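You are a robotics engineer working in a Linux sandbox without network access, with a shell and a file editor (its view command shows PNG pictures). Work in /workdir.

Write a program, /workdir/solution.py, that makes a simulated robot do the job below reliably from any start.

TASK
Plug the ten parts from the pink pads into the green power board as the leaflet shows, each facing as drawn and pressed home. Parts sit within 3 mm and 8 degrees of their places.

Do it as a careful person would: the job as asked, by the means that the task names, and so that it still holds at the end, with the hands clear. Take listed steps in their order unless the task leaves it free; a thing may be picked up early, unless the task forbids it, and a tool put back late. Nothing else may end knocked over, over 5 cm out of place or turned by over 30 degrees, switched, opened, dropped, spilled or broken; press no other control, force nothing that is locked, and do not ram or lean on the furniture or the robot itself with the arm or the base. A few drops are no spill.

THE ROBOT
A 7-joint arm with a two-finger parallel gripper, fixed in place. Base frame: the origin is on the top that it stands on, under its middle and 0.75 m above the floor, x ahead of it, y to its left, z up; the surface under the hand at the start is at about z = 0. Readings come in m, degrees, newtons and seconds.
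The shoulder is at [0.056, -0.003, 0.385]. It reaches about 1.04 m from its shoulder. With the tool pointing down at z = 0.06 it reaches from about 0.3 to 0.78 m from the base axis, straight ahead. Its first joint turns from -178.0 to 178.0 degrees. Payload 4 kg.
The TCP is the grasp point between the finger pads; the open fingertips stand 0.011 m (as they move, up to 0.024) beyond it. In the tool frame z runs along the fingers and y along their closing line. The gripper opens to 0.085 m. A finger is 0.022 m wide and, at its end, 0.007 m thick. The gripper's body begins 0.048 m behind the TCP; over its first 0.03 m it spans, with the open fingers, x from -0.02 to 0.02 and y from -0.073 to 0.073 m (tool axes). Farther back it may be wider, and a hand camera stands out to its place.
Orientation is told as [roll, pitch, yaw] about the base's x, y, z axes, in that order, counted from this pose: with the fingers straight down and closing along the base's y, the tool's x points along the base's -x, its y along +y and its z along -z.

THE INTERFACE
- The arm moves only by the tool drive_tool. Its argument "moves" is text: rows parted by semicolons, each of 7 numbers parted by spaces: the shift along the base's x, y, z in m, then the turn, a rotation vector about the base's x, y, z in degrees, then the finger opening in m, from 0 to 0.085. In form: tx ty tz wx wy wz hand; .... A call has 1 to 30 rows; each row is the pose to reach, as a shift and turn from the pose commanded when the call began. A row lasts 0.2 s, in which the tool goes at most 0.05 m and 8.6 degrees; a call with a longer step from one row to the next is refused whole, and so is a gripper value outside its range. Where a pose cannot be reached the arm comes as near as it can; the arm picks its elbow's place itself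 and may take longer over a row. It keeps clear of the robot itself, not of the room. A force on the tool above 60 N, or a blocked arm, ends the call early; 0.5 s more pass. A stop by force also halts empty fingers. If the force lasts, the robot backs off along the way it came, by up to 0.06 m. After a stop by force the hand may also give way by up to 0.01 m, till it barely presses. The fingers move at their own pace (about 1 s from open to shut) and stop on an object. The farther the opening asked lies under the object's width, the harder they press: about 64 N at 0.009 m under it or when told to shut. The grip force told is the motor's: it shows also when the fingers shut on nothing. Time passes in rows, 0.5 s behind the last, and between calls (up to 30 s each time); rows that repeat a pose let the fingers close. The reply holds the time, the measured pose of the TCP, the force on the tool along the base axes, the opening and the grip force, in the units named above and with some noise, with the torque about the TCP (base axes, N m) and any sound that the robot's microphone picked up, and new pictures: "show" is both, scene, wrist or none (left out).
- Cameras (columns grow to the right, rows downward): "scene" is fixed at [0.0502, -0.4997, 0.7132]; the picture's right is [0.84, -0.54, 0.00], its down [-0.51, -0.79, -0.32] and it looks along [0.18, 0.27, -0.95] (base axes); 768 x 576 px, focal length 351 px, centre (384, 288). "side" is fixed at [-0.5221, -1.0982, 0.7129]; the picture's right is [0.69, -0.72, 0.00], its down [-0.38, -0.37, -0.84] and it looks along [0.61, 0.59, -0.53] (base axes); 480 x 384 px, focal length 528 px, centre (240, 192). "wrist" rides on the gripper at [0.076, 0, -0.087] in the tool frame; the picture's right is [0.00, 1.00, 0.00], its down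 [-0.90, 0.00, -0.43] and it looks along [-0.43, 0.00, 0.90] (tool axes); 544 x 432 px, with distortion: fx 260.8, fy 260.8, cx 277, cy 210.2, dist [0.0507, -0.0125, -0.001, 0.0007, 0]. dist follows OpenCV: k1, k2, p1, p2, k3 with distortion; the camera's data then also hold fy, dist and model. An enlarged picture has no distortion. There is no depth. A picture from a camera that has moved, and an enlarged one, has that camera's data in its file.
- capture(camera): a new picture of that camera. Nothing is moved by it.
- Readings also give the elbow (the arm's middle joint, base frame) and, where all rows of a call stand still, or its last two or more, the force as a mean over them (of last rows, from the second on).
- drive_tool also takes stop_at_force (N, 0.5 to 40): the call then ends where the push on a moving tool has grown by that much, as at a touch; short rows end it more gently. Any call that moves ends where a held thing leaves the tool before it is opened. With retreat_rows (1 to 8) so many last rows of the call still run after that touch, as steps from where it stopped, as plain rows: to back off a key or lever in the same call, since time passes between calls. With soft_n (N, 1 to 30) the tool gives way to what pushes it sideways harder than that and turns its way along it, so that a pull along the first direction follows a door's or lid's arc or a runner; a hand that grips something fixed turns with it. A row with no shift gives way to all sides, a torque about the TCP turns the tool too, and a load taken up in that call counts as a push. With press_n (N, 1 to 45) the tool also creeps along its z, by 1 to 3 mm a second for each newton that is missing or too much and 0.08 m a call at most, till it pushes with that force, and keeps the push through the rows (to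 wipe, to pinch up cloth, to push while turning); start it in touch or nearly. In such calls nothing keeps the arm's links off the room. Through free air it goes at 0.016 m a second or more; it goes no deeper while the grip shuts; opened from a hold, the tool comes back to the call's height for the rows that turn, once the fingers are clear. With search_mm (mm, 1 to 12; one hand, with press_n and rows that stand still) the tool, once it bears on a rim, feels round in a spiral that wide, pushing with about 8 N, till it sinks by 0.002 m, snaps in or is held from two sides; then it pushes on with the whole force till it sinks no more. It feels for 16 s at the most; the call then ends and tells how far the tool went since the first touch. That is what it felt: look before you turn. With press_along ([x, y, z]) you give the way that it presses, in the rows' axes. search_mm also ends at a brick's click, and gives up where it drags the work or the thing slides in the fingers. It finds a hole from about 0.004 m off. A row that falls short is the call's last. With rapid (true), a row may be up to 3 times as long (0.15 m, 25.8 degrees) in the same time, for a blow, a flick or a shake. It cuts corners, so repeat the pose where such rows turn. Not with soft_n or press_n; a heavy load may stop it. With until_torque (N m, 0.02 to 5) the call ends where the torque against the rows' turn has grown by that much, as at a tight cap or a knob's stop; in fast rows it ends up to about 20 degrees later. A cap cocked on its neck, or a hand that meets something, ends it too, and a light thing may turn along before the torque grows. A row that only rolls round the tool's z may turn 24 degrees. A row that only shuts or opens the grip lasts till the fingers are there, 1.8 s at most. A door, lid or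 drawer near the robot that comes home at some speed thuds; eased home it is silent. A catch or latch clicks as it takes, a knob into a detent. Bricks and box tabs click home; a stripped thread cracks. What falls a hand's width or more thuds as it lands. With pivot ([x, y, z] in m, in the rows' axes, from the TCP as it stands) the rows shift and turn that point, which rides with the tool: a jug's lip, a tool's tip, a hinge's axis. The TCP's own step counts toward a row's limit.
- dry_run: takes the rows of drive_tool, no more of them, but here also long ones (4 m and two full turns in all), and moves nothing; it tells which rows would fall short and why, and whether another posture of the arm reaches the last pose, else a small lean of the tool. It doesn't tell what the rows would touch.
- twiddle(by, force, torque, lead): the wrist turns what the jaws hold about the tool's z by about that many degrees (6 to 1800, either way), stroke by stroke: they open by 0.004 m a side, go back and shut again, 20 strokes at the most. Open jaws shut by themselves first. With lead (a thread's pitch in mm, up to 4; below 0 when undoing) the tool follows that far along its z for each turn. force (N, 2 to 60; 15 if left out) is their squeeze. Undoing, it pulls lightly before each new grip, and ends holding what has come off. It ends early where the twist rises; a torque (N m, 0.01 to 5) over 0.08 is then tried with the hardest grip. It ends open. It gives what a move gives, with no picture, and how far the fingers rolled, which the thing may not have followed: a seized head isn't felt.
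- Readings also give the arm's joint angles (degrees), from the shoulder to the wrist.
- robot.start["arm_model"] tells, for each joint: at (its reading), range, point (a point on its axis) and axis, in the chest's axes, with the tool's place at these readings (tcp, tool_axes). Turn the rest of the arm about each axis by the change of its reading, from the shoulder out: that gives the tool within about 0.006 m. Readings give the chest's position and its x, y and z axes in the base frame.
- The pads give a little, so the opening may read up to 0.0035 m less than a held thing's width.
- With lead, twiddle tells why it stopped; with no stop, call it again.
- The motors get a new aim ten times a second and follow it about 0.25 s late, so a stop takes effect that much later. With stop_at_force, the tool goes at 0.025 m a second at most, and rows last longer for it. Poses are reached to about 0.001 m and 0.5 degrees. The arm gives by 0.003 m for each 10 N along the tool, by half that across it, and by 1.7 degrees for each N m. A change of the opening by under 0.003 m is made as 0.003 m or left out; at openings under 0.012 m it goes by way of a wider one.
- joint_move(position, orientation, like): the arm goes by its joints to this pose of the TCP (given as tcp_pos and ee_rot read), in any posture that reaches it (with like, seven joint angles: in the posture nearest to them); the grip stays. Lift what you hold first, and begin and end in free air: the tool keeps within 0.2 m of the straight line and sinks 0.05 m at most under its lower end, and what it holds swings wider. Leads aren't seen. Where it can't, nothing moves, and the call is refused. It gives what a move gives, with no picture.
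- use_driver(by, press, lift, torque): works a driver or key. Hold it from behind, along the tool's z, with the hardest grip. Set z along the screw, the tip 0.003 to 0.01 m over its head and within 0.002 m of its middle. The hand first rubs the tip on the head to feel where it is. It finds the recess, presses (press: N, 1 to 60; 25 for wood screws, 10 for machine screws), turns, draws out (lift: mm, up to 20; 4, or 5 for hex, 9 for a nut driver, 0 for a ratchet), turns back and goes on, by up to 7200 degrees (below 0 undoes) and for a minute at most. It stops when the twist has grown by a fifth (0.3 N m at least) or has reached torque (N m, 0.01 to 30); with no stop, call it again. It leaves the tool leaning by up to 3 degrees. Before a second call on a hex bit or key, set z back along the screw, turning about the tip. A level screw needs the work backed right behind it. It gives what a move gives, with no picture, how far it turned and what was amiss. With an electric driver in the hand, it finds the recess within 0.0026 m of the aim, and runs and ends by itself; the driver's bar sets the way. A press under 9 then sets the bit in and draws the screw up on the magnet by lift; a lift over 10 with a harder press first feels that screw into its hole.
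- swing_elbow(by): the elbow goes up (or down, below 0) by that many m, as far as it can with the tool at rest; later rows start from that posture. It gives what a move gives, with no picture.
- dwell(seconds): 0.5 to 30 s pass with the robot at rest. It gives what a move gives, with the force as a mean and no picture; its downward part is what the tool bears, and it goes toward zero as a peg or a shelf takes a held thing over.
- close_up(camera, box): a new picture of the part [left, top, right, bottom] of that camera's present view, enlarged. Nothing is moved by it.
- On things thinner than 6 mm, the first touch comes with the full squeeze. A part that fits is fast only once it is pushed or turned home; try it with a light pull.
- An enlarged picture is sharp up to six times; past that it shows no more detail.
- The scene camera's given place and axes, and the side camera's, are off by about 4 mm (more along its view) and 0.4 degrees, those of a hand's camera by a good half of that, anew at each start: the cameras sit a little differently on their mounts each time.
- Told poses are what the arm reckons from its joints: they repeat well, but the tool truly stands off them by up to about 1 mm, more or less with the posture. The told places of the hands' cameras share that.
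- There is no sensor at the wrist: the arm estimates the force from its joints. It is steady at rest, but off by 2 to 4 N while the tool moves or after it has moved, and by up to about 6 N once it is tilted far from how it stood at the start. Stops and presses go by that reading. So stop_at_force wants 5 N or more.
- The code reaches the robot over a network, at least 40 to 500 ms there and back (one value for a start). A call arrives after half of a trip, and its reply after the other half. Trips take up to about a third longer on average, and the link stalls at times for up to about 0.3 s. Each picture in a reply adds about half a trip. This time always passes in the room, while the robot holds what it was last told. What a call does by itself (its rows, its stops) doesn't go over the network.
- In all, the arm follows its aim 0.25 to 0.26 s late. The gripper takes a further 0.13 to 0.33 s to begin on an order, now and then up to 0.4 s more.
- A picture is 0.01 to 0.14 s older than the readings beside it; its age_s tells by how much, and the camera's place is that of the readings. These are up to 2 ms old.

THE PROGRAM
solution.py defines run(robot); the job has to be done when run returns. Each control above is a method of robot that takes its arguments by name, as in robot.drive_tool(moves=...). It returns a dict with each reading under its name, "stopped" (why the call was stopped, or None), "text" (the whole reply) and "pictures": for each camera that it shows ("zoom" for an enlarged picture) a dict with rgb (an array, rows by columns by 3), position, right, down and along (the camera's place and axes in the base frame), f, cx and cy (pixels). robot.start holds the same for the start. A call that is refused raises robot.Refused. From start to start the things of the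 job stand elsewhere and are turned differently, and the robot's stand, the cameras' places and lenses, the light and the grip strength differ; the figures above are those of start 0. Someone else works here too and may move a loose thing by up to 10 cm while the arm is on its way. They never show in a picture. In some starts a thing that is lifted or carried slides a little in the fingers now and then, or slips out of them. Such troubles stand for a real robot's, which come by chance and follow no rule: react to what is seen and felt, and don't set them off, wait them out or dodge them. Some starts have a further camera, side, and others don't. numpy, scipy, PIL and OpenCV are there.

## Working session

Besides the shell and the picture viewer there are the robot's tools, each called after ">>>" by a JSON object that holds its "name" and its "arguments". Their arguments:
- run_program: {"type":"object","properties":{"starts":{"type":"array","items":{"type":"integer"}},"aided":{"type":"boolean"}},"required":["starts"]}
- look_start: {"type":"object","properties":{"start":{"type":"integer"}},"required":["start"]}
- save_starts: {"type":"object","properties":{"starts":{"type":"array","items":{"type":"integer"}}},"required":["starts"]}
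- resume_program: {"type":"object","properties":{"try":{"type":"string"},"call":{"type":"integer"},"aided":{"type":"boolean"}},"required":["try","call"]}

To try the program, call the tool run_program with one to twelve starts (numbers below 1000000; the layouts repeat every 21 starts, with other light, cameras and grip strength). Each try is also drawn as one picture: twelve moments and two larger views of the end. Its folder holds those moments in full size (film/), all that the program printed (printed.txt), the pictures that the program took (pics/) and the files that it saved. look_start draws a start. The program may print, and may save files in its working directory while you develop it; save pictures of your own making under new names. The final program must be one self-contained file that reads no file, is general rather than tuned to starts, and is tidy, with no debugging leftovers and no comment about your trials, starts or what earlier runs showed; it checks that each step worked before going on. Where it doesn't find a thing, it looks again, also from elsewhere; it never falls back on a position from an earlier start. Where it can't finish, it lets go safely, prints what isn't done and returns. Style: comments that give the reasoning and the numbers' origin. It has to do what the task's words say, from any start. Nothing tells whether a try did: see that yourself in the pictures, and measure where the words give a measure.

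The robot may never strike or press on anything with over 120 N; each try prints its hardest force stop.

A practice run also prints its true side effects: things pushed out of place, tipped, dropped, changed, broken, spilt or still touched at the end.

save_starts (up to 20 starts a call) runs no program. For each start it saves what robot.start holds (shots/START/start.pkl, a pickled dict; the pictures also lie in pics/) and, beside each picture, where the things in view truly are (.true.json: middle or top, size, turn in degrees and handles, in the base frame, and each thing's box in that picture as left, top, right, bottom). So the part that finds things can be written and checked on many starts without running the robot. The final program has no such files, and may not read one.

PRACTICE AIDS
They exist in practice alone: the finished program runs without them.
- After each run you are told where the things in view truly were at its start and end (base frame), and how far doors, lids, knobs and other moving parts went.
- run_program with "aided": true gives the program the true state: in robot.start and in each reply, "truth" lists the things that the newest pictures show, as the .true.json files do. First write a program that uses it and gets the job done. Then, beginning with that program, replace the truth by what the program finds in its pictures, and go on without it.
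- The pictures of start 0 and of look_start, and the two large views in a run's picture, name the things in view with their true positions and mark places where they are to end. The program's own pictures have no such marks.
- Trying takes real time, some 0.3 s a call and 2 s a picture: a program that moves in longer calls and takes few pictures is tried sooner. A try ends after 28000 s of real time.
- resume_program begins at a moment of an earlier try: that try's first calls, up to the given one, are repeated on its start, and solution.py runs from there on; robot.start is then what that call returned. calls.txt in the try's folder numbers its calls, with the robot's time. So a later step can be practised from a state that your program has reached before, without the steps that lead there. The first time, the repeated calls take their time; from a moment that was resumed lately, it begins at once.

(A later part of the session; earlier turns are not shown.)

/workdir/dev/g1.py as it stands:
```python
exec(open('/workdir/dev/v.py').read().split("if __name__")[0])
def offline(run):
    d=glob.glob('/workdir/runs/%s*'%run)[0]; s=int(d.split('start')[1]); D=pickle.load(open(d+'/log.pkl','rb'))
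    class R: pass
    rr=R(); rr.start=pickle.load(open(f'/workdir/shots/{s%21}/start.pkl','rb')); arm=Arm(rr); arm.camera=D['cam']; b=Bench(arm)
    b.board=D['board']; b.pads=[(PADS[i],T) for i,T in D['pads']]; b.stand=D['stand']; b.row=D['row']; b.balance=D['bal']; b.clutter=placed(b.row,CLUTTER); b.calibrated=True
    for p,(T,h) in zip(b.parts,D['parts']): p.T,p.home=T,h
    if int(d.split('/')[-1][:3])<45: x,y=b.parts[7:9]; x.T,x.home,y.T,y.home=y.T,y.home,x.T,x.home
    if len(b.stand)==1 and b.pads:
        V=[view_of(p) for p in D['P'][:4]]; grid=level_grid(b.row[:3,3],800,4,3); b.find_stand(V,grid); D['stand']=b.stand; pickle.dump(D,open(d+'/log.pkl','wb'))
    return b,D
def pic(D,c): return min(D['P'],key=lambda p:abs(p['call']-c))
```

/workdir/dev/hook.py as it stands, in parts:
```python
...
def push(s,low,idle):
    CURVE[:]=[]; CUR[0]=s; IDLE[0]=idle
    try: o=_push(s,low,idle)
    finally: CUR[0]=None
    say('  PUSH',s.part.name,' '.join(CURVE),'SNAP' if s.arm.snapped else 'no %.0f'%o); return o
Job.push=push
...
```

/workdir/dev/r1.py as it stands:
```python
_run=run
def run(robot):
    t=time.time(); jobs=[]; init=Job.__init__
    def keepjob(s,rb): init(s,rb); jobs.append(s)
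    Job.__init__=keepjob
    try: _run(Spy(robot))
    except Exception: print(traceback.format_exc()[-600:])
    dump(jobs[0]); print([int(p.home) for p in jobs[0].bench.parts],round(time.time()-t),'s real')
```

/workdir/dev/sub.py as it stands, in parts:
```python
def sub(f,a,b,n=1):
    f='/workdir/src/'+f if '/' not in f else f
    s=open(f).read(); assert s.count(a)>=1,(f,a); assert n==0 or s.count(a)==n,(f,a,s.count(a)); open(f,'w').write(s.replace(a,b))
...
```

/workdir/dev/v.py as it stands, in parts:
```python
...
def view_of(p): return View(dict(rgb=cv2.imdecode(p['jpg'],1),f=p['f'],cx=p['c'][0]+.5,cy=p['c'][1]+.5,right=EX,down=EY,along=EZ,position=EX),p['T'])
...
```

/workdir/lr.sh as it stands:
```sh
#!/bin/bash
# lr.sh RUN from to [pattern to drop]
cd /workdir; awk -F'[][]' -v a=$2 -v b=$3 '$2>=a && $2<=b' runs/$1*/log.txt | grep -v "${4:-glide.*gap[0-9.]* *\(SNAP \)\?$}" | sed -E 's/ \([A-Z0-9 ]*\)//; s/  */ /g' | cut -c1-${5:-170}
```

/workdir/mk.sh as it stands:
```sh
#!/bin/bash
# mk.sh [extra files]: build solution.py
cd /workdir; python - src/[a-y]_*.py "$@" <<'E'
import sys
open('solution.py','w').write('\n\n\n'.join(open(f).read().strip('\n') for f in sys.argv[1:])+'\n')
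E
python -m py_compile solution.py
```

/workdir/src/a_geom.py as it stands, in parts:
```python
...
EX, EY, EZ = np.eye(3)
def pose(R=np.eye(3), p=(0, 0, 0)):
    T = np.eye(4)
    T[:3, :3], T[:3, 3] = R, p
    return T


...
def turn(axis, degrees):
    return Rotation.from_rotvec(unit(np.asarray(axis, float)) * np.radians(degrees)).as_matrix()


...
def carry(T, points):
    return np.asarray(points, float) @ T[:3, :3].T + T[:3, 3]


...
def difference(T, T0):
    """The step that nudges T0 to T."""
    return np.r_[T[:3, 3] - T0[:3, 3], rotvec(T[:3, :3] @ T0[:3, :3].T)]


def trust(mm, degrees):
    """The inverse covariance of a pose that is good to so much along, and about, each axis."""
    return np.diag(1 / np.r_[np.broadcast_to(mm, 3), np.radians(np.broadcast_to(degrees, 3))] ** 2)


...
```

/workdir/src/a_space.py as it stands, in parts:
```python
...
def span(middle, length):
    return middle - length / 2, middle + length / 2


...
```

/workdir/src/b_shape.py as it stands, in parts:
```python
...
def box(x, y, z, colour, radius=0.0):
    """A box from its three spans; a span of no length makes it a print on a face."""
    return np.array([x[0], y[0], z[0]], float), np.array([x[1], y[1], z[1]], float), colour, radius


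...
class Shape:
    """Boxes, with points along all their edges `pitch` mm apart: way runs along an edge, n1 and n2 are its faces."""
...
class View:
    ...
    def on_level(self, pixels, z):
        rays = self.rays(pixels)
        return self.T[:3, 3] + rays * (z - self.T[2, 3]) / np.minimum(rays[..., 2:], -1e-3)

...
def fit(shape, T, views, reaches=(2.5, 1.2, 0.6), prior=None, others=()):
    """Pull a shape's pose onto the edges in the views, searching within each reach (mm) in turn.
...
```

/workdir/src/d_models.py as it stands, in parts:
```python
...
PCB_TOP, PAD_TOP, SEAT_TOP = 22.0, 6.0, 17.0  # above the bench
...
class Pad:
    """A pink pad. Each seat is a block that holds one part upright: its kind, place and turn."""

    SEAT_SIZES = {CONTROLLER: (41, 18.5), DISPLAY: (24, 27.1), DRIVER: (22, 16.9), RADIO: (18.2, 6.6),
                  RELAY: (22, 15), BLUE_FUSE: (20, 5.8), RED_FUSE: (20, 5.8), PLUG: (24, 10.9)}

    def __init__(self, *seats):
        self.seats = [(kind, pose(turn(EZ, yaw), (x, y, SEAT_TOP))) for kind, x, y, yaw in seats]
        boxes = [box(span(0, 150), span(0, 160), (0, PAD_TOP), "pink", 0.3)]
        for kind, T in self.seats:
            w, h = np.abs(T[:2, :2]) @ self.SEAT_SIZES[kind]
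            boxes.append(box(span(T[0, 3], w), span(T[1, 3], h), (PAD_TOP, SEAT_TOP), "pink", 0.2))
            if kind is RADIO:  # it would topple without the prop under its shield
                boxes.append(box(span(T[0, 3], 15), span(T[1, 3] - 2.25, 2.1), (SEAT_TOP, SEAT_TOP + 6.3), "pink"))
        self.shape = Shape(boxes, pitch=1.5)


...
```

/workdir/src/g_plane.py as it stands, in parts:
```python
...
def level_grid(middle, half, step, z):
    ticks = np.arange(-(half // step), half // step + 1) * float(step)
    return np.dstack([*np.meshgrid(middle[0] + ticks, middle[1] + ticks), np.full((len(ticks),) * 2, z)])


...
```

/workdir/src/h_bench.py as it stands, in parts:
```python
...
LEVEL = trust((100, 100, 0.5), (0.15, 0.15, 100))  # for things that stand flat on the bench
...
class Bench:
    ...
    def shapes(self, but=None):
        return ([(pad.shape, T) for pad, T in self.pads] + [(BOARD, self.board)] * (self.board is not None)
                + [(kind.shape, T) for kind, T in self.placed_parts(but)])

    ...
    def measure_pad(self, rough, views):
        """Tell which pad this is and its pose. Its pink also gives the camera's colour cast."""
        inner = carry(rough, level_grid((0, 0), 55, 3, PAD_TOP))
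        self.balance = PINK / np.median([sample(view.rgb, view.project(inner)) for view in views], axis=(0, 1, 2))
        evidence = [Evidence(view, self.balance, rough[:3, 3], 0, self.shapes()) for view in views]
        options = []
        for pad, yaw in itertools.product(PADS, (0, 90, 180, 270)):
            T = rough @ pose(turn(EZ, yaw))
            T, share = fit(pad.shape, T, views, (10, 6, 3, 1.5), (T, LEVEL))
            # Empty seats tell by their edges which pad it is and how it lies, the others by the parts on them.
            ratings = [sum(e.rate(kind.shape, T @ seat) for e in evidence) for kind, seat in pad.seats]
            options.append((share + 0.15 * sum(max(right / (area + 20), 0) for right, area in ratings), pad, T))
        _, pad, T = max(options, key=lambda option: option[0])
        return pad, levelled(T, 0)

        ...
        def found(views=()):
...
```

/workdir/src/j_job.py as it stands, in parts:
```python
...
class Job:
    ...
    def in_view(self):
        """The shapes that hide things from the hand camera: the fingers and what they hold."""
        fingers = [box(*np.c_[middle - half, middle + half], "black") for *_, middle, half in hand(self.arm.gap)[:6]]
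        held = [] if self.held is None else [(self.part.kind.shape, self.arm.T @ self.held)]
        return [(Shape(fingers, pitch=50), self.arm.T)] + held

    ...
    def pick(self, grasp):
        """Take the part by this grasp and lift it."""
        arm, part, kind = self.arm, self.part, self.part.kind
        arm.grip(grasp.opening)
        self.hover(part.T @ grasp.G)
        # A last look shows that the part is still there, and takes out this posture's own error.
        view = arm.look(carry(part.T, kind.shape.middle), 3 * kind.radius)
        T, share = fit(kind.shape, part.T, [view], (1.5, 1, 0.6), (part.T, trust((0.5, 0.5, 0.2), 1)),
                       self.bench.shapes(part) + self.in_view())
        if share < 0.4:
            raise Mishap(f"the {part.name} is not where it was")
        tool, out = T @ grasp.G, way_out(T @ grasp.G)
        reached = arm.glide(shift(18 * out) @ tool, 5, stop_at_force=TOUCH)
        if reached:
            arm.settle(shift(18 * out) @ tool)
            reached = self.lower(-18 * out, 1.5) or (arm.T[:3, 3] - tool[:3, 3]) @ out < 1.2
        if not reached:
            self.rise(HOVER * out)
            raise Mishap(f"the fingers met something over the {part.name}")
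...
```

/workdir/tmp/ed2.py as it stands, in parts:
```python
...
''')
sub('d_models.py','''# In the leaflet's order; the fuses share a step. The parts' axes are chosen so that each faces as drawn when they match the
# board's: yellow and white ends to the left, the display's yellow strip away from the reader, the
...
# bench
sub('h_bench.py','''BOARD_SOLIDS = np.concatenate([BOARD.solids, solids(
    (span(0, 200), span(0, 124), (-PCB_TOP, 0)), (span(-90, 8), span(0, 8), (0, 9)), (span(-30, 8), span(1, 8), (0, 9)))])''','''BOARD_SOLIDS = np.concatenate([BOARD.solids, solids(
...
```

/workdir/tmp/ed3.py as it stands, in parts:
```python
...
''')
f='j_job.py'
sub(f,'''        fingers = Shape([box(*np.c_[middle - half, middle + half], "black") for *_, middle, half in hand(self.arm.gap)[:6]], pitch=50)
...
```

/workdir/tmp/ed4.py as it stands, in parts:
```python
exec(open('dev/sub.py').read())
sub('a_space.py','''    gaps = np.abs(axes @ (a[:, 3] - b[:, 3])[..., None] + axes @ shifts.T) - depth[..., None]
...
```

View /workdir/pics/m1.png

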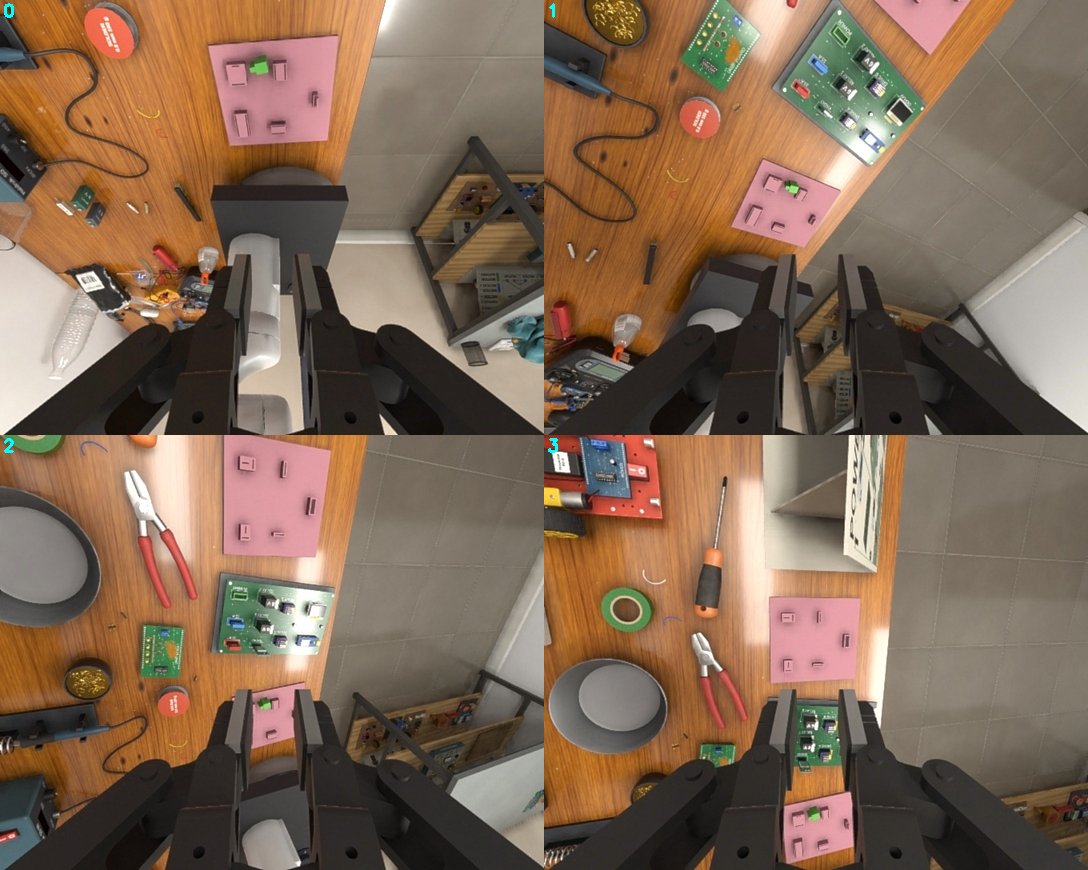

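```bash
cd /workdir && python - <<'E'
exec(open('dev/sub.py').read())
sub('h_bench.py','''        inner = carry(rough, level_grid((0, 0), 55, 3, PAD_TOP))
''','''        # Glare beside the pad can put the rough place off by 25 mm, so its outline is found first.
        starts = [rough @ pose(turn(EZ, yaw), (x, y, 0)) for yaw in (0, 90) for x in (-16, 0, 16) for y in (-16, 0, 16)]
        rough, _ = max((fit(Pad.SLAB, T, views, (10, 6, 3, 1.5), (T, 100 * LEVEL)) for T in starts),
                       key=lambda found: found[1])
        inner = carry(rough, level_grid((0, 0), 55, 3, PAD_TOP))
''')
sub('d_models.py','''    SEAT_SIZES = {''','''    SLAB = Shape([box(span(0, 150), span(0, 160), (0, PAD_TOP), "pink", 0.3)], pitch=3)
    SEAT_SIZES = {''')
sub('d_models.py','''        boxes = [box(span(0, 150), span(0, 160), (0, PAD_TOP), "pink", 0.3)]
''','''        boxes = list(self.SLAB.boxes)
''')
sub('j_job.py','''        T, share = fit(kind.shape, part.T, [view], (1.5, 1, 0.6), (part.T, trust((0.5, 0.5, 0.2), 1)),
                       self.bench.shapes(part) + self.in_view())
        if share < 0.4:
            raise''','''        for reaches in ((1.5, 1, 0.6), (3, 1.5, 1, 0.6)):  # the wider search may slip by the pitch of the pins
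            T, share = fit(kind.shape, part.T, [view], reaches, (part.T, trust((0.5, 0.5, 0.2), 1)),
                           self.bench.shapes(part) + self.in_view())
            if share > 0.4:
                break
        else:
            raise''')
E
./mk.sh; head -20 dev/data.py; cat > dev/c5.py <<'E'
exec(open('/workdir/dev/g1.py').read())
import re,time
rng=np.random.default_rng(int(sys.argv[1]))
for d in sorted(glob.glob('runs/05[6-7]_*'))[int(sys.argv[1])::2]:
    run=d[5:]
    try: b,D=offline(run); L=open(d+'/log.txt').read()
    except Exception as e: continue
    P=D['P']; pads=list(b.pads)
    boards=[int(x) for x in re.findall(r'\[(\d+)\] board',L)]; spots=[int(x) for x in re.findall(r'\[(\d+)\] spot',L)]
    for c in boards:
        s=[x for x in spots if c<x<c+22]
        if not s: continue
        ps=[p for p in P if c<p['call']<=s[0]]
        if len(ps)!=4: continue
        for p in b.parts: p.T,p.home=None,False
        for pair in (ps[:2],ps[2:]):
            V=[view_of(p) for p in pair]; mid=V[0].on_level(V[0].size/2,10)
            pad,T0=min(pads,key=lambda q:np.linalg.norm(q[1][:3,3]-mid)); b.pads=[]
            a=rng.uniform(0,360); rough=T0@pose(turn(EZ,rng.choice([0,90,180,270])+rng.uniform(-5,5)),turn(EZ,a)@(rng.uniform(10,25)*EX))
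            t=time.time(); pd,T=b.measure_pad(rough,V); e=difference(T,T0)
            ok=pd is pad and np.abs(e[:2]).max()<3 and abs(e[5])<.03
            print(run[-3:],c,'ok' if ok else 'BAD %s %s'%(pd is pad,np.round(e,2)),'%.1fs'%(time.time()-t),flush=True)
E
(timeout 560 python dev/c5.py 0 > tmp/c2a.txt &  timeout 560 python dev/c5.py 1 > tmp/c2b.txt; wait); cat tmp/c2a.txt tmp/c2b.txt | wc -l; tail -3 tmp/c2a.txt; grep BAD tmp/c2a.txt tmp/c2b.txt
```

```text
exec(open('/workdir/dev/lib.py').read())
KIND={'controller module':CONTROLLER,'display module':DISPLAY,'driver module':DRIVER,'radio module':RADIO,'relay':RELAY,'red blade fuse':RED_FUSE,'blue blade fuse':BLUE_FUSE,'terminal plug':PLUG}
RUNS={1:'012',3:'012',2:'013',4:'013',7:'013',8:'013',16:'013',17:'013'}
def load(s):
    L,tr,sc=pickle.load(open(f'/workdir/runs/{RUNS[s]}_start{s}/log.pkl','rb'))
    b=[x for x in tr if x['name']=='power board'][0]; T=pose(turn(EZ,b['yaw']),np.r_[np.array(b['centre'][:2])*1e3,22]); G=[]
    for l in L[:4]:
        v=View(l['z'],l['T0']@CAMERA); Tk,q=fit(BOARD,T,[v],(6,4,2.5,1.2,.6)); G.append((inv(v.T)@Tk,v.T))
    def res(x):
        X=nudged(np.eye(4),x[:6]); B=nudged(T,np.r_[x[6:8],0,0,0,x[8]])
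        return np.r_[np.ravel([difference(g[1]@X@g[0],B)/([.3]*3+[.003]*3) for g in G]),x[:6]/([2.5]*3+[.004]*3)]
    o=least_squares(res,np.zeros(9)); cam=CAMERA@nudged(np.eye(4),o.x[:6]); B=nudged(T,np.r_[o.x[6:8],0,0,0,o.x[8]])
    groups={}
    for l in L: groups.setdefault((l['tag'][0],tuple(l['tag'][1])),[]).append(View(l['z'],l['T0']@cam))
    px=[]
    for (n,c),V in groups.items():
        if n=='pad':
            for v in V:
                P=np.array(c)+np.dstack([*np.meshgrid(np.arange(-45,45,3.),np.arange(-45,45,3.)),np.full((30,30),-4.)]); px.append(sample(v.rgb,v.project(P)).reshape(-1,3))
    pink=np.median(np.concatenate(px),0)
92
330 132 ok 0.9s
332 21 ok 0.8s
332 21 ok 1.0s
```

```bash
cd /workdir && ./mk.sh && python dev/lint.py; cp -r src keep/src_058 && ./mk.sh dev/hook.py dev/r1.py && df -h /workdir | tail -1 && free -m | head -2
```

```text
nodoc ['found']
2401 120 0 0
/dev/vda        252G  8.3G   73G  11% /
               total        used        free      shared  buff/cache   available
Mem:            3984         368        3021          13         846        3616
```

>>> {"name": "run_program", "arguments": {"starts": [333,334,335,336,337,338,339,340,342,343]}}

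```text
start 333: the program ran to its end; ended at 185 s after 109 calls; force stops 0; side effects: none; picture: runs/058_start333/film.png
truly, at the start (base frame, m): power board middle [0.032, -0.408, 0.016], turned -177.0 degrees; controller module middle [0.1, -0.19, 0.018], turned -92.0 degrees; display module middle [0.093, -0.265, 0.018], turned -2.0 degrees; driver module middle [0.046, -0.179, 0.022], turned -2.0 degrees; driver module middle [0.037, -0.263, 0.022], turned -92.0 degrees; radio module middle [-0.01, -0.219, 0.03], turned -92.0 degrees; relay middle [0.07, -0.557, 0.009], turned -179.0 degrees; relay middle [0.112, -0.686, 0.025], turned -2.0 degrees; red blade fuse middle [0.058, -0.684, 0.02], turned -92.0 degrees; blue blade fuse middle [0.003, -0.673, 0.008], turned -50.0 degrees; terminal plug middle [0.009, -0.707, 0.013], turned 169.0 degrees; module pad middle [0.047, -0.221, 0.011], turned -92.0 degrees
truly, at the end (base frame, m): power board middle [0.032, -0.408, 0.016], turned -177.0 degrees; controller module middle [0.097, -0.434, 0.032], turned -177.0 degrees; display module middle [0.093, -0.265, 0.018], turned -2.0 degrees; driver module middle [0.046, -0.179, 0.022], turned -2.0 degrees; driver module middle [0.037, -0.263, 0.022], turned -92.0 degrees; radio module middle [-0.011, -0.219, 0.03], turned -92.0 degrees; relay middle [0.07, -0.557, 0.009], turned -179.0 degrees; relay middle [0.112, -0.686, 0.025], turned -2.0 degrees; red blade fuse middle [0.058, -0.684, 0.02], turned -92.0 degrees; blue blade fuse middle [0.003, -0.673, 0.008], turned -50.0 degrees; terminal plug middle [0.009, -0.707, 0.013], turned 169.0 degrees; module pad middle [0.047, -0.221, 0.011], turned -92.0 degrees; solder reel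 middle [0.215, -0.325, 0.011], turned -90.0 degrees; yellow wire offcut middle [0.212, -0.212, 0.001]; red wire offcut middle [0.206, -0.178, 0.001]; lamp circuit board middle [0.225, -0.42, 0.011], turned -99.0 degrees
truly, parts that move: brass wool slides from 0 (shut) to 12 (open) mm: -0 at the start, -0 to -0 on the way, -0 at the end
Stopped by TypeError("can't multiply sequence by non-int of type 'numpy.bool'")
Not plugged in: display (DISPLAY), driver (DRIVE A), driver (DRIVE B), radio (RADIO), relay (RELAY 1), relay (RELAY 2), red fuse (10 A), blue fuse (15 A), terminal plug (POWER)
[1, 0, 0, 0, 0, 0, 0, 0, 0, 0] 305 s real

start 334: the program ran to its end; ended at 252 s after 120 calls; force stops 0; side effects: none; picture: runs/058_start334/film.png
truly, at the start (base frame, m): power board middle [0.033, -0.42, 0.016], turned -93.0 degrees; controller module middle [0.076, -0.183, 0.018], turned -89.0 degrees; display module middle [0.074, -0.258, 0.018], turned 1.0 degrees; driver module middle [0.022, -0.175, 0.022], turned 1.0 degrees; driver module middle [0.018, -0.259, 0.022], turned -89.0 degrees; radio module middle [-0.032, -0.217, 0.03], turned -89.0 degrees; relay middle [0.031, -0.642, 0.014], turned -103.0 degrees; relay middle [0.094, -0.684, 0.025], turned -5.0 degrees; red blade fuse middle [0.04, -0.68, 0.02], turned -95.0 degrees; blue blade fuse middle [0.002, -0.578, 0.008], turned 93.0 degrees; terminal plug middle [0.136, -0.656, 0.01], turned 1.0 degrees; lamp circuit board middle [0.225, -0.42, 0.011], turned -99.0 degrees; pliers middle [0.208, -0.583, 0.008], turned -73.0 degrees; pin header offcut middle [0.176, -0.361, 0.001], turned -110.0 degrees; relay pad middle [0.048, -0.638, 0.009], turned -95.0 degrees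; solder reel middle [0.215, -0.325, 0.011], turned -90.0 degrees
truly, at the end (base frame, m): power board middle [0.033, -0.42, 0.016], turned -93.0 degrees; controller module middle [0.066, -0.359, 0.032], turned -93.0 degrees; display module middle [0.074, -0.258, 0.018], turned 1.0 degrees; driver module middle [0.022, -0.175, 0.022], turned 1.0 degrees; driver module middle [0.018, -0.259, 0.022], turned -89.0 degrees; radio module middle [-0.032, -0.217, 0.03], turned -89.0 degrees; relay middle [0.031, -0.642, 0.014], turned -103.0 degrees; relay middle [0.094, -0.684, 0.025], turned -5.0 degrees; red blade fuse middle [0.04, -0.68, 0.02], turned -95.0 degrees; blue blade fuse middle [0.002, -0.578, 0.008], turned 93.0 degrees; terminal plug middle [0.136, -0.656, 0.01], turned 1.0 degrees; module pad middle [0.025, -0.217, 0.011], turned -89.0 degrees; yellow wire offcut middle [0.212, -0.212, 0.001]; solder reel middle [0.215, -0.325, 0.011], turned -90.0 degrees; red wire offcut middle [0.206, -0.178, 0.001]; lamp circuit board middle [0.225, -0.42, 0.011], turned -99.0 degrees
truly, parts that move: brass wool slides from 0 (shut) to 12 (open) mm: -0 at the start, -0 to -0 on the way, -0 at the end
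Stopped by TypeError("can't multiply sequence by non-int of type 'numpy.bool'")
Not plugged in: display (DISPLAY), driver (DRIVE A), driver (DRIVE B), radio (RADIO), relay (RELAY 1), relay (RELAY 2), red fuse (10 A), blue fuse (15 A), terminal plug (POWER)
[1, 0, 0, 0, 0, 0, 0, 0, 0, 0] 424 s real

start 335: the program ran to its end; ended at 237 s after 115 calls; force stops 0; side effects: pb controller is still touched; picture: runs/058_start335/film.png
truly, at the start (base frame, m): power board middle [0.036, -0.422, 0.016], turned -93.0 degrees; controller module middle [0.11, -0.164, 0.018], turned -87.0 degrees; display module middle [0.11, -0.239, 0.018], turned 3.0 degrees; driver module middle [0.055, -0.158, 0.022], turned 3.0 degrees; driver module middle [0.054, -0.242, 0.022], turned -87.0 degrees; radio module middle [0.003, -0.203, 0.03], turned -87.0 degrees; relay middle [0.041, -0.576, 0.014], turned 127.0 degrees; relay middle [0.102, -0.676, 0.025], turned 5.0 degrees; red blade fuse middle [0.048, -0.681, 0.02], turned -85.0 degrees; blue blade fuse middle [0.119, -0.706, 0.008], turned 89.0 degrees; terminal plug middle [0.077, -0.565, 0.013], turned 46.0 degrees; brass wool middle [0.33, -0.39, 0.022], slid to -0.0 (shut 0.0, open 0.012); lamp circuit board middle [0.225, -0.42, 0.011], turned -99.0 degrees; solder reel middle [0.215, -0.325, 0.011], turned -90.0 degrees; brass tip cleaner middle [0.33, -0.39, 0.015], turned -90.0 degrees; pin header offcut middle [0.176, -0.361, 0.001], turned -110.0 degrees
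truly, at the end (base frame, m): power board middle [0.036, -0.422, 0.016], turned -93.0 degrees; controller module middle [0.068, -0.637, 0.021], turned -85.0 degrees; display module middle [0.11, -0.239, 0.018], turned 3.0 degrees; driver module middle [0.055, -0.158, 0.022], turned 3.0 degrees; driver module middle [0.054, -0.242, 0.022], turned -87.0 degrees; radio module middle [0.003, -0.203, 0.03], turned -87.0 degrees; relay middle [0.041, -0.576, 0.014], turned 127.0 degrees; relay middle [0.102, -0.676, 0.025], turned 5.0 degrees; red blade fuse middle [0.048, -0.681, 0.02], turned -85.0 degrees; blue blade fuse middle [0.119, -0.706, 0.008], turned 89.0 degrees; terminal plug middle [0.077, -0.565, 0.013], turned 46.0 degrees; relay pad middle [0.048, -0.639, 0.009], turned -85.0 degrees; pliers middle [0.208, -0.583, 0.008], turned -73.0 degrees; cross screwdriver middle [0.205, -0.79, 0.015], turned -101.0 degrees; lamp circuit board middle [0.225, -0.42, 0.011], turned -99.0 degrees; insulating tape middle [0.33, -0.7, 0.01], turned -90.0 degrees
truly, parts that move: brass wool slides from 0 (shut) to 12 (open) mm: -0 at the start, -0 to -0 on the way, -0 at the end; soldering station switch turns from -10 (shut) to 10 (open) degrees: -10 at the start, -10 to -10 on the way, -10 at the end
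Stopped by TypeError("can't multiply sequence by non-int of type 'numpy.bool'")
H):
           ~~~~~~~~~~~~~~^^^^^^^^^^^^^^^^^^^^^^^^^^^^^^
  File "solution.py", line 2427, in g
    after(self,out,*a,**k); return out
    ~~~~~^^^^^^^^^^^^^^^^^
  File "solution.py", line 2453, in _glide
    if k or (a and a[0]<2): say('   glide z%.1f aim%.1f'%(s.T[2,3],T[2,3]),'xy',r(s.T[:2,3]-T[:2,3]),'F',r(s.force,0),'gap%.1f'%s.gap,'SNAP'*s.snapped,(s.stopped or '')[:12])
                                                                                                                                      ~~~~~~^~~~~~~~~~
TypeError: can't multiply sequence by non-int of type 'numpy.bool'

[0, 0, 0, 0, 0, 0, 0, 0, 0, 0] 407 s real

start 336: the program ran to its end; ended at 233 s after 118 calls; force stops 0; side effects: none; picture: runs/058_start336/film.png
truly, at the start (base frame, m): power board middle [0.026, -0.425, 0.016], turned -94.0 degrees; controller module middle [0.083, -0.174, 0.018], turned -93.0 degrees; display module middle [0.075, -0.248, 0.018], turned -3.0 degrees; driver module middle [0.029, -0.162, 0.022], turned -3.0 degrees; driver module middle [0.019, -0.245, 0.022], turned -93.0 degrees; radio module middle [-0.028, -0.201, 0.03], turned -93.0 degrees; relay middle [0.04, -0.597, 0.025], turned -4.0 degrees; relay middle [0.091, -0.685, 0.025], turned -4.0 degrees; red blade fuse middle [0.037, -0.681, 0.02], turned -94.0 degrees; blue blade fuse middle [0.125, -0.659, 0.008], turned 47.0 degrees; terminal plug middle [0.027, -0.63, 0.013], turned -9.0 degrees; soldering iron middle [0.404, -0.31, 0.036], turned 0.0 degrees; brass wool middle [0.33, -0.39, 0.022], slid to -0.0 (shut 0.0, open 0.012); solder reel middle [0.215, -0.325, 0.011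], turned -90.0 degrees; brass tip cleaner middle [0.33, -0.39, 0.015], turned -90.0 degrees; lamp circuit board middle [0.225, -0.42, 0.011], turned -99.0 degrees
truly, at the end (base frame, m): power board middle [0.026, -0.425, 0.016], turned -94.0 degrees; controller module middle [0.06, -0.364, 0.032], turned -93.0 degrees; display module middle [0.075, -0.248, 0.018], turned -3.0 degrees; driver module middle [0.029, -0.162, 0.022], turned -3.0 degrees; driver module middle [0.019, -0.245, 0.022], turned -93.0 degrees; radio module middle [-0.028, -0.201, 0.03], turned -93.0 degrees; relay middle [0.04, -0.597, 0.025], turned -4.0 degrees; relay middle [0.091, -0.685, 0.025], turned -4.0 degrees; red blade fuse middle [0.037, -0.681, 0.02], turned -94.0 degrees; blue blade fuse middle [0.125, -0.659, 0.008], turned 47.0 degrees; terminal plug middle [0.027, -0.63, 0.013], turned -9.0 degrees; module pad middle [0.029, -0.204, 0.011], turned -93.0 degrees; yellow wire offcut middle [0.212, -0.212, 0.001]; red wire offcut middle [0.206, -0.178, 0.001]; solder reel middle [0.215, -0.325, 0.011], turned -90.0 degrees; lamp circuit board middle [0.225, -0.42, 0.011], turned -99.0 degrees
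truly, parts that move: brass wool slides from 0 (shut) to 12 (open) mm: -0 at the start, -0 to -0 on the way, -0 at the end
Stopped by TypeError("can't multiply sequence by non-int of type 'numpy.bool'")
Not plugged in: display (DISPLAY), driver (DRIVE A), driver (DRIVE B), radio (RADIO), relay (RELAY 1), relay (RELAY 2), red fuse (10 A), blue fuse (15 A), terminal plug (POWER)
[1, 0, 0, 0, 0, 0, 0, 0, 0, 0] 398 s real

start 337: the program ran to its end; ended at 179 s after 93 calls; force stops 0; side effects: none; picture: runs/058_start337/film.png
truly, at the start (base frame, m): power board middle [0.339, -0.269, 0.016], turned -45.0 degrees; controller module middle [0.197, -0.06, 0.018], turned -45.0 degrees; display module middle [0.288, -0.119, 0.012], turned -156.0 degrees; driver module middle [0.153, -0.092, 0.022], turned 45.0 degrees; driver module middle [0.209, -0.186, 0.014], turned -94.0 degrees; radio module middle [0.144, -0.161, 0.03], turned -45.0 degrees; relay middle [0.581, -0.384, 0.01], turned 32.0 degrees; relay middle [0.553, -0.419, 0.025], turned 45.0 degrees; red blade fuse middle [0.515, -0.457, 0.02], turned -45.0 degrees; blue blade fuse middle [0.415, -0.37, 0.002], turned 54.0 degrees; terminal plug middle [0.47, -0.532, 0.01], turned 1.0 degrees; lamp circuit board middle [0.456, -0.138, 0.011], turned -54.0 degrees; fume extractor switch middle [0.718, 0.017, 0.149], turned to -10.0 degrees (shut -10.0, open 10.0); brass wool middle [0.509, -0.042, 0.022], slid to -0.0 (shut 0.0, open 0.012); pin header offcut middle [0.534, -0.147, 0.001], turned -15.0 degrees; pin header offcut middle [0.533, -0.123, 0.001], turned 55.0 degrees
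truly, at the end (base frame, m): power board middle [0.339, -0.269, 0.016], turned -45.0 degrees; controller module middle [0.316, -0.203, 0.032], turned -45.0 degrees; display module middle [0.288, -0.119, 0.012], turned -156.0 degrees; driver module middle [0.153, -0.092, 0.022], turned 45.0 degrees; driver module middle [0.209, -0.187, 0.014], turned -94.0 degrees; radio module middle [0.143, -0.161, 0.03], turned -45.0 degrees; relay middle [0.581, -0.384, 0.01], turned 32.0 degrees; relay middle [0.553, -0.419, 0.025], turned 45.0 degrees; red blade fuse middle [0.515, -0.457, 0.02], turned -45.0 degrees; blue blade fuse middle [0.415, -0.37, 0.002], turned 54.0 degrees; terminal plug middle [0.47, -0.532, 0.01], turned 1.0 degrees; pin header offcut middle [0.38, -0.13, 0.001], turned -65.0 degrees; solder reel middle [0.382, -0.078, 0.011], turned -45.0 degrees; module pad middle [0.184, -0.12, 0.011], turned -45.0 degrees; yellow wire offcut middle [0.3, 0.0, 0.001]; red wire offcut middle [0.272, 0.02, 0.001]
truly, parts that move: fume extractor switch turns from -10 (shut) to 10 (open) degrees: -10 at the start, -10 to -10 on the way, -10 at the end; brass wool slides from 0 (shut) to 12 (open) mm: -0 at the start, -0 to -0 on the way, -0 at the end; soldering station switch turns from -10 (shut) to 10 (open) degrees: -10 at the start, -10 to -10 on the way, -10 at the end
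Stopped by TypeError("can't multiply sequence by non-int of type 'numpy.bool'")
Not plugged in: display (DISPLAY), driver (DRIVE A), driver (DRIVE B), radio (RADIO), relay (RELAY 1), relay (RELAY 2), red fuse (10 A), blue fuse (15 A), terminal plug (POWER)
[1, 0, 0, 0, 0, 0, 0, 0, 0, 0] 314 s real

start 338: the program ran to its end; ended at 224 s after 97 calls; force stops 0; side effects: none; picture: runs/058_start338/film.png
truly, at the start (base frame, m): power board middle [0.042, -0.427, 0.016], turned -92.0 degrees; controller module middle [0.097, -0.186, 0.018], turned -92.0 degrees; display module middle [0.09, -0.26, 0.018], turned -2.0 degrees; driver module middle [0.043, -0.175, 0.022], turned -2.0 degrees; driver module middle [0.034, -0.259, 0.022], turned -92.0 degrees; radio module middle [-0.013, -0.215, 0.03], turned -92.0 degrees; relay middle [0.043, -0.567, 0.013], turned 135.0 degrees; relay middle [0.106, -0.689, 0.025], turned -1.0 degrees; red blade fuse middle [0.052, -0.688, 0.02], turned -91.0 degrees; blue blade fuse middle [0.108, -0.579, 0.008], turned -1.0 degrees; terminal plug middle [0.004, -0.733, 0.009], turned 124.0 degrees; fume extractor switch middle [0.52, -0.495, 0.149], turned to -10.0 degrees (shut -10.0, open 10.0); soldering iron middle [0.404, -0.31, 0.036], turned 0.0 degrees; soldering station switch middle [0.458, -0.19, 0.091], turned to -10.0 degrees (shut -10.0, open 10.0); extractor rotor middle [0.513, -0.45, 0.074], turned to 0.0 degrees (shut 0.0, open 360.0); fume extractor middle [0.52, -0.45, 0.073], turned -90.0 degrees
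truly, at the end (base frame, m): power board middle [0.042, -0.427, 0.016], turned -92.0 degrees; controller module middle [0.074, -0.366, 0.032], turned -92.0 degrees; display module middle [0.09, -0.26, 0.018], turned -2.0 degrees; driver module middle [0.043, -0.175, 0.022], turned -2.0 degrees; driver module middle [0.034, -0.259, 0.022], turned -92.0 degrees; radio module middle [-0.014, -0.215, 0.03], turned -92.0 degrees; relay middle [0.043, -0.567, 0.013], turned 135.0 degrees; relay middle [0.106, -0.689, 0.025], turned -1.0 degrees; red blade fuse middle [0.052, -0.688, 0.02], turned -91.0 degrees; blue blade fuse middle [0.108, -0.579, 0.008], turned -1.0 degrees; terminal plug middle [0.004, -0.733, 0.009], turned 124.0 degrees; module pad middle [0.044, -0.217, 0.011], turned -92.0 degrees; yellow wire offcut middle [0.212, -0.212, 0.001]; solder reel middle [0.215, -0.325, 0.011], turned -90.0 degrees; red wire offcut middle [0.206, -0.178, 0.001]; lamp circuit board middle [0.225, -0.42, 0.011], turned -99.0 degrees
truly, parts that move: fume extractor switch turns from -10 (shut) to 10 (open) degrees: -10 at the start, -10 to -10 on the way, -10 at the end; soldering station switch turns from -10 (shut) to 10 (open) degrees: -10 at the start, -10 to -10 on the way, -10 at the end; extractor rotor turns from 0 (shut) to 360 (open) degrees: 0 at the start, 0 to 0 on the way, 0 at the end; brass wool slides from 0 (shut) to 12 (open) mm: -0 at the start, -0 to -0 on the way, -0 at the end
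Stopped by TypeError("can't multiply sequence by non-int of type 'numpy.bool'")
Not plugged in: display (DISPLAY), driver (DRIVE A), driver (DRIVE B), radio (RADIO), relay (RELAY 1), relay (RELAY 2), red fuse (10 A), blue fuse (15 A), terminal plug (POWER)
[1, 0, 0, 0, 0, 0, 0, 0, 0, 0] 412 s real

start 339: the program ran to its end; ended at 205 s after 102 calls; force stops 0; side effects: none; picture: runs/058_start339/film.png
truly, at the start (base frame, m): power board middle [0.057, -0.43, 0.016], turned -99.0 degrees; controller module middle [0.099, -0.184, 0.018], turned -96.0 degrees; display module middle [0.121, -0.279, 0.01], turned 94.0 degrees; driver module middle [0.046, -0.17, 0.022], turned -6.0 degrees; driver module middle [0.031, -0.253, 0.022], turned -96.0 degrees; radio module middle [-0.013, -0.206, 0.03], turned -96.0 degrees; relay middle [0.032, -0.578, 0.014], turned -12.0 degrees; relay middle [0.095, -0.687, 0.025], turned 0.0 degrees; red blade fuse middle [0.041, -0.687, 0.02], turned -90.0 degrees; blue blade fuse middle [0.129, -0.685, 0.007], turned 47.0 degrees; terminal plug middle [-0.009, -0.684, 0.013], turned 105.0 degrees; brass wool middle [0.33, -0.39, 0.022], slid to -0.0 (shut 0.0, open 0.012); soldering iron middle [0.404, -0.31, 0.036], turned 0.0 degrees; solder reel middle [0.215, -0.325, 0.011], turned -90.0 degrees; brass tip cleaner middle [0.33, -0.39, 0.015], turned -90.0 degrees; lamp circuit board middle [0.225, -0.42, 0.011], turned -99.0 degrees
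truly, at the end (base frame, m): power board middle [0.057, -0.43, 0.016], turned -99.0 degrees; controller module middle [0.096, -0.373, 0.032], turned -99.0 degrees; display module middle [0.12, -0.279, 0.01], turned 95.0 degrees; driver module middle [0.046, -0.17, 0.022], turned -6.0 degrees; driver module middle [0.031, -0.253, 0.022], turned -96.0 degrees; radio module middle [-0.014, -0.206, 0.03], turned -96.0 degrees; relay middle [0.032, -0.578, 0.014], turned -12.0 degrees; relay middle [0.095, -0.687, 0.025], turned 0.0 degrees; red blade fuse middle [0.041, -0.687, 0.02], turned -90.0 degrees; blue blade fuse middle [0.129, -0.685, 0.007], turned 47.0 degrees; terminal plug middle [-0.009, -0.684, 0.013], turned 105.0 degrees; solder reel middle [0.215, -0.325, 0.011], turned -90.0 degrees; pin header offcut middle [0.176, -0.361, 0.001], turned -110.0 degrees; module pad middle [0.043, -0.212, 0.011], turned -96.0 degrees; yellow wire offcut middle [0.212, -0.212, 0.001]; red wire offcut middle [0.206, -0.178, 0.001]
truly, parts that move: brass wool slides from 0 (shut) to 12 (open) mm: -0 at the start, -0 to -0 on the way, -0 at the end
Stopped by TypeError("can't multiply sequence by non-int of type 'numpy.bool'")
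Not plugged in: display (DISPLAY), driver (DRIVE A), driver (DRIVE B), radio (RADIO), relay (RELAY 1), relay (RELAY 2), red fuse (10 A), blue fuse (15 A), terminal plug (POWER)
[1, 0, 0, 0, 0, 0, 0, 0, 0, 0] 336 s real

start 340: the program ran to its end; ended at 262 s after 120 calls; force stops 0; side effects: none; picture: runs/058_start340/film.png
truly, at the start (base frame, m): power board middle [0.018, -0.434, 0.016], turned -89.0 degrees; controller module middle [0.064, -0.172, 0.018], turned -86.0 degrees; display module middle [0.065, -0.247, 0.018], turned 4.0 degrees; driver module middle [0.009, -0.167, 0.022], turned 4.0 degrees; driver module middle [0.009, -0.251, 0.022], turned -86.0 degrees; radio module middle [-0.042, -0.212, 0.03], turned -86.0 degrees; relay middle [0.126, -0.731, 0.012], turned -29.0 degrees; relay middle [0.093, -0.686, 0.025], turned -1.0 degrees; red blade fuse middle [0.039, -0.684, 0.02], turned -91.0 degrees; blue blade fuse middle [-0.026, -0.71, 0.008], turned 68.0 degrees; terminal plug middle [0.035, -0.616, 0.013], turned -97.0 degrees; fume extractor switch middle [0.52, -0.495, 0.149], turned to -10.0 degrees (shut -10.0, open 10.0); soldering iron middle [0.404, -0.31, 0.036], turned 0.0 degrees; brass wool middle [0.33, -0.39, 0.022], slid to -0.0 (shut 0.0, open 0.012); brass tip cleaner middle [0.33, -0.39, 0.015], turned -90.0 degrees; soldering station switch middle [0.458, -0.19, 0.091], turned to -10.0 degrees (shut -10.0, open 10.0)
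truly, at the end (base frame, m): power board middle [0.018, -0.434, 0.016], turned -89.0 degrees; controller module middle [0.047, -0.371, 0.032], turned -89.0 degrees; display module middle [0.065, -0.247, 0.018], turned 4.0 degrees; driver module middle [0.009, -0.167, 0.022], turned 4.0 degrees; driver module middle [0.009, -0.251, 0.022], turned -86.0 degrees; radio module middle [-0.043, -0.212, 0.03], turned -86.0 degrees; relay middle [0.126, -0.731, 0.012], turned -29.0 degrees; relay middle [0.093, -0.686, 0.025], turned -1.0 degrees; red blade fuse middle [0.039, -0.684, 0.02], turned -91.0 degrees; blue blade fuse middle [-0.026, -0.71, 0.008], turned 68.0 degrees; terminal plug middle [0.014, -0.637, 0.013], turned -95.0 degrees; module pad middle [0.014, -0.208, 0.011], turned -86.0 degrees; yellow wire offcut middle [0.212, -0.212, 0.001]; red wire offcut middle [0.206, -0.178, 0.001]; solder reel middle [0.215, -0.325, 0.011], turned -90.0 degrees; lamp circuit board middle [0.225, -0.42, 0.011], turned -99.0 degrees
truly, parts that move: fume extractor switch turns from -10 (shut) to 10 (open) degrees: -10 at the start, -10 to -10 on the way, -10 at the end; brass wool slides from 0 (shut) to 12 (open) mm: -0 at the start, -0 to -0 on the way, -0 at the end; soldering station switch turns from -10 (shut) to 10 (open) degrees: -10 at the start, -10 to -10 on the way, -10 at the end
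Stopped by TypeError("can't multiply sequence by non-int of type 'numpy.bool'")
Not plugged in: display (DISPLAY), driver (DRIVE A), driver (DRIVE B), radio (RADIO), relay (RELAY 1), relay (RELAY 2), red fuse (10 A), blue fuse (15 A), terminal plug (POWER)
[1, 0, 0, 0, 0, 0, 0, 0, 0, 0] 436 s real

start 342: the program ran to its end; ended at 260 s after 115 calls; force stops 0; side effects: none; picture: runs/058_start342/film.png
truly, at the start (base frame, m): power board middle [0.05, -0.43, 0.016], turned -90.0 degrees; controller module middle [0.081, -0.174, 0.018], turned -87.0 degrees; display module middle [0.119, -0.264, 0.01], turned -106.0 degrees; driver module middle [0.026, -0.168, 0.022], turned 3.0 degrees; driver module middle [0.025, -0.252, 0.022], turned -87.0 degrees; radio module middle [-0.026, -0.213, 0.03], turned -87.0 degrees; relay middle [0.037, -0.571, 0.014], turned -5.0 degrees; relay middle [0.095, -0.687, 0.025], turned 0.0 degrees; red blade fuse middle [0.041, -0.687, 0.02], turned -90.0 degrees; blue blade fuse middle [0.15, -0.714, 0.002], turned -74.0 degrees; terminal plug middle [0.037, -0.732, 0.007], turned 179.0 degrees; relay pad middle [0.045, -0.645, 0.009], turned -90.0 degrees; module pad middle [0.031, -0.21, 0.011], turned -87.0 degrees; pin header offcut middle [0.176, -0.361, 0.001], turned -110.0 degrees
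truly, at the end (base frame, m): power board middle [0.05, -0.43, 0.016], turned -90.0 degrees; controller module middle [0.08, -0.367, 0.032], turned -90.0 degrees; display module middle [0.119, -0.264, 0.01], turned -106.0 degrees; driver module middle [0.026, -0.168, 0.022], turned 3.0 degrees; driver module middle [0.025, -0.252, 0.022], turned -87.0 degrees; radio module middle [-0.026, -0.213, 0.03], turned -87.0 degrees; relay middle [0.037, -0.571, 0.014], turned -5.0 degrees; relay middle [0.095, -0.687, 0.025], turned 0.0 degrees; red blade fuse middle [0.041, -0.687, 0.02], turned -90.0 degrees; blue blade fuse middle [0.15, -0.714, 0.002], turned -74.0 degrees; terminal plug middle [0.037, -0.732, 0.007], turned 179.0 degrees; module pad middle [0.031, -0.21, 0.011], turned -87.0 degrees; solder reel middle [0.215, -0.325, 0.011], turned -90.0 degrees; yellow wire offcut middle [0.212, -0.212, 0.001]; pin header offcut middle [0.176, -0.361, 0.001], turned -110.0 degrees; red wire offcut middle [0.206, -0.178, 0.001]
truly, parts that move: brass wool slides from 0 (shut) to 12 (open) mm: -0 at the start, -0 to -0 on the way, -0 at the end
Stopped by TypeError("can't multiply sequence by non-int of type 'numpy.bool'")
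Not plugged in: display (DISPLAY), driver (DRIVE A), driver (DRIVE B), radio (RADIO), relay (RELAY 1), relay (RELAY 2), red fuse (10 A), blue fuse (15 A), terminal plug (POWER)
[1, 0, 0, 0, 0, 0, 0, 0, 0, 0] 432 s real

start 343: the program ran to its end; ended at 166 s after 89 calls; force stops 0; side effects: none; picture: runs/058_start343/film.png
truly, at the start (base frame, m): power board middle [0.337, -0.287, 0.016], turned -48.0 degrees; controller module middle [0.197, -0.06, 0.018], turned -45.0 degrees; display module middle [0.25, -0.143, 0.015], turned -138.0 degrees; driver module middle [0.153, -0.092, 0.022], turned 45.0 degrees; driver module middle [0.284, -0.111, 0.014], turned 46.0 degrees; radio module middle [0.144, -0.16, 0.03], turned -45.0 degrees; relay middle [0.534, -0.341, 0.011], turned 94.0 degrees; relay middle [0.553, -0.418, 0.025], turned 45.0 degrees; red blade fuse middle [0.515, -0.457, 0.02], turned -45.0 degrees; blue blade fuse middle [0.612, -0.427, 0.002], turned -57.0 degrees; terminal plug middle [0.424, -0.455, 0.013], turned 164.0 degrees; soldering station switch middle [0.458, 0.19, 0.091], turned to -10.0 degrees (shut -10.0, open 10.0); soldering iron middle [0.505, 0.066, 0.036], turned 45.0 degrees; fume extractor switch middle [0.718, 0.018, 0.149], turned to -10.0 degrees (shut -10.0, open 10.0); brass wool middle [0.509, -0.042, 0.022], slid to -0.0 (shut 0.0, open 0.012); brass tip cleaner middle [0.509, -0.042, 0.015], turned -45.0 degrees
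truly, at the end (base frame, m): power board middle [0.337, -0.287, 0.016], turned -48.0 degrees; controller module middle [0.317, -0.221, 0.032], turned -48.0 degrees; display module middle [0.249, -0.143, 0.015], turned -139.0 degrees; driver module middle [0.153, -0.092, 0.022], turned 45.0 degrees; driver module middle [0.284, -0.111, 0.014], turned 46.0 degrees; radio module middle [0.143, -0.161, 0.03], turned -45.0 degrees; relay middle [0.534, -0.341, 0.011], turned 94.0 degrees; relay middle [0.553, -0.418, 0.025], turned 45.0 degrees; red blade fuse middle [0.515, -0.457, 0.02], turned -45.0 degrees; blue blade fuse middle [0.612, -0.427, 0.002], turned -57.0 degrees; terminal plug middle [0.424, -0.455, 0.013], turned 164.0 degrees; module pad middle [0.184, -0.12, 0.011], turned -45.0 degrees; solder reel middle [0.382, -0.078, 0.011], turned -45.0 degrees; yellow wire offcut middle [0.3, 0.0, 0.001]; red wire offcut middle [0.272, 0.02, 0.001]; lamp circuit board middle [0.456, -0.138, 0.011], turned -54.0 degrees
truly, parts that move: soldering station switch turns from -10 (shut) to 10 (open) degrees: -10 at the start, -10 to -10 on the way, -10 at the end; fume extractor switch turns from -10 (shut) to 10 (open) degrees: -10 at the start, -10 to -10 on the way, -10 at the end; brass wool slides from 0 (shut) to 12 (open) mm: -0 at the start, -0 to -0 on the way, -0 at the end
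Stopped by TypeError("can't multiply sequence by non-int of type 'numpy.bool'")
Not plugged in: display (DISPLAY), driver (DRIVE A), driver (DRIVE B), radio (RADIO), relay (RELAY 1), relay (RELAY 2), red fuse (10 A), blue fuse (15 A), terminal plug (POWER)
[1, 0, 0, 0, 0, 0, 0, 0, 0, 0] 303 s real
```

```bash
cd /workdir && sed -i "s/'SNAP'\*s.snapped/'SNAP'*bool(s.snapped)/" dev/hook.py && sed -i "s/'SNAP' if s.arm.snapped else 'no %.0f'%o/('SNAP' if s.arm.snapped is True else 'FELT') if s.arm.snapped else 'no %.0f'%o/" dev/hook.py && grep -n "snapped" dev/hook.py src/*.py | cut -c1-200 && ./mk.sh dev/hook.py dev/r1.py && ./lr.sh 058_start333 0 110 | tail -12
```

```text
dev/hook.py:51:        CURVE.append(('(%.1f,%.1f)'%tuple(t[:2]) if len(CURVE)==0 or s.snapped else '')+'%.1f@%.0f'%(t[2],s.force[2]-IDLE[0])+('STOP' if s.stopped else '')); return
dev/hook.py:52:    if k or (a and a[0]<2): say('   glide z%.1f aim%.1f'%(s.T[2,3],T[2,3]),'xy',r(s.T[:2,3]-T[:2,3]),'F',r(s.force,0),'gap%.1f'%s.gap,'SNAP'*bool(s.snapped),(s.stopped or '')[:12])
dev/hook.py:84:    say('  PUSH',s.part.name,' '.join(CURVE),('SNAP' if s.arm.snapped is True else 'FELT') if s.arm.snapped else 'no %.0f'%o); return o
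src/e_arm.py:148:        self.snapped = False
src/e_arm.py:159:        self.snapped |= any(word in line for line in heard for word in ("snap", "click"))
src/h_bench.py:56:        self.T, self.home, self.snapped = None, False, False
src/j_job.py:224:        arm.snapped = False
src/j_job.py:225:        while not (arm.snapped or force > HARDEST or arm.T[2, 3] < lowest):
src/j_job.py:229:            if self.held is not None and not arm.snapped:
src/j_job.py:234:                arm.snapped = resisted and force > 20 and self.height() < 0.5
src/j_job.py:238:        self.part.snapped = arm.snapped
src/j_job.py:281:            if part.snapped:
src/j_job.py:460:                if np.linalg.norm(tips) < 1.5 and lean < 5 and twist < 5 and (part.snapped or presses):
src/j_job.py:468:                    presses, part.snapped = 0, False
src/j_job.py:470:                if part.snapped:
[72] board [0.2,0.2,-0.2] 0.64
[73] held [-0.2,0.2,0.0] [0.1,-0.0,-0.3] 0.76 grip 45.6 52N
[89] PUSH controller (0.1,-0.2)6.0@3 5.5@6 5.0@10 4.4@14 3.6@16 3.2@20 2.4@23 [1/2.4] (-0.2,-0.2)-0.8@24 (-0.1,-0.2)-0.7@2 SNAP
[90] grip 51.7 -> 51.9 0N F [-0.9,-0.7,0.3]
[92] insert done
[93] board [-0.0,0.0,0.1] 0.68
[94] shows_home controller True 0.79 [-0.1,-0.3,0.4,-2.3,-0.4,0.1]
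[99] inspect display True 0.91/0.86 [93.3,-265.0,17.0]
[100] pad 0.69 [-0.7,-0.1,-0.3]
[100] PLAN display at [93.3,-265.0,17.1] tilt1 dir 1s w34.0 bite6.2 ax0 lean 6/5 camup tip [0.0,0.5,-1.9]
[101] grip 40.0 -> 40.2 0N F [1.7,-1.1,-1.7]
[109] recovered
```

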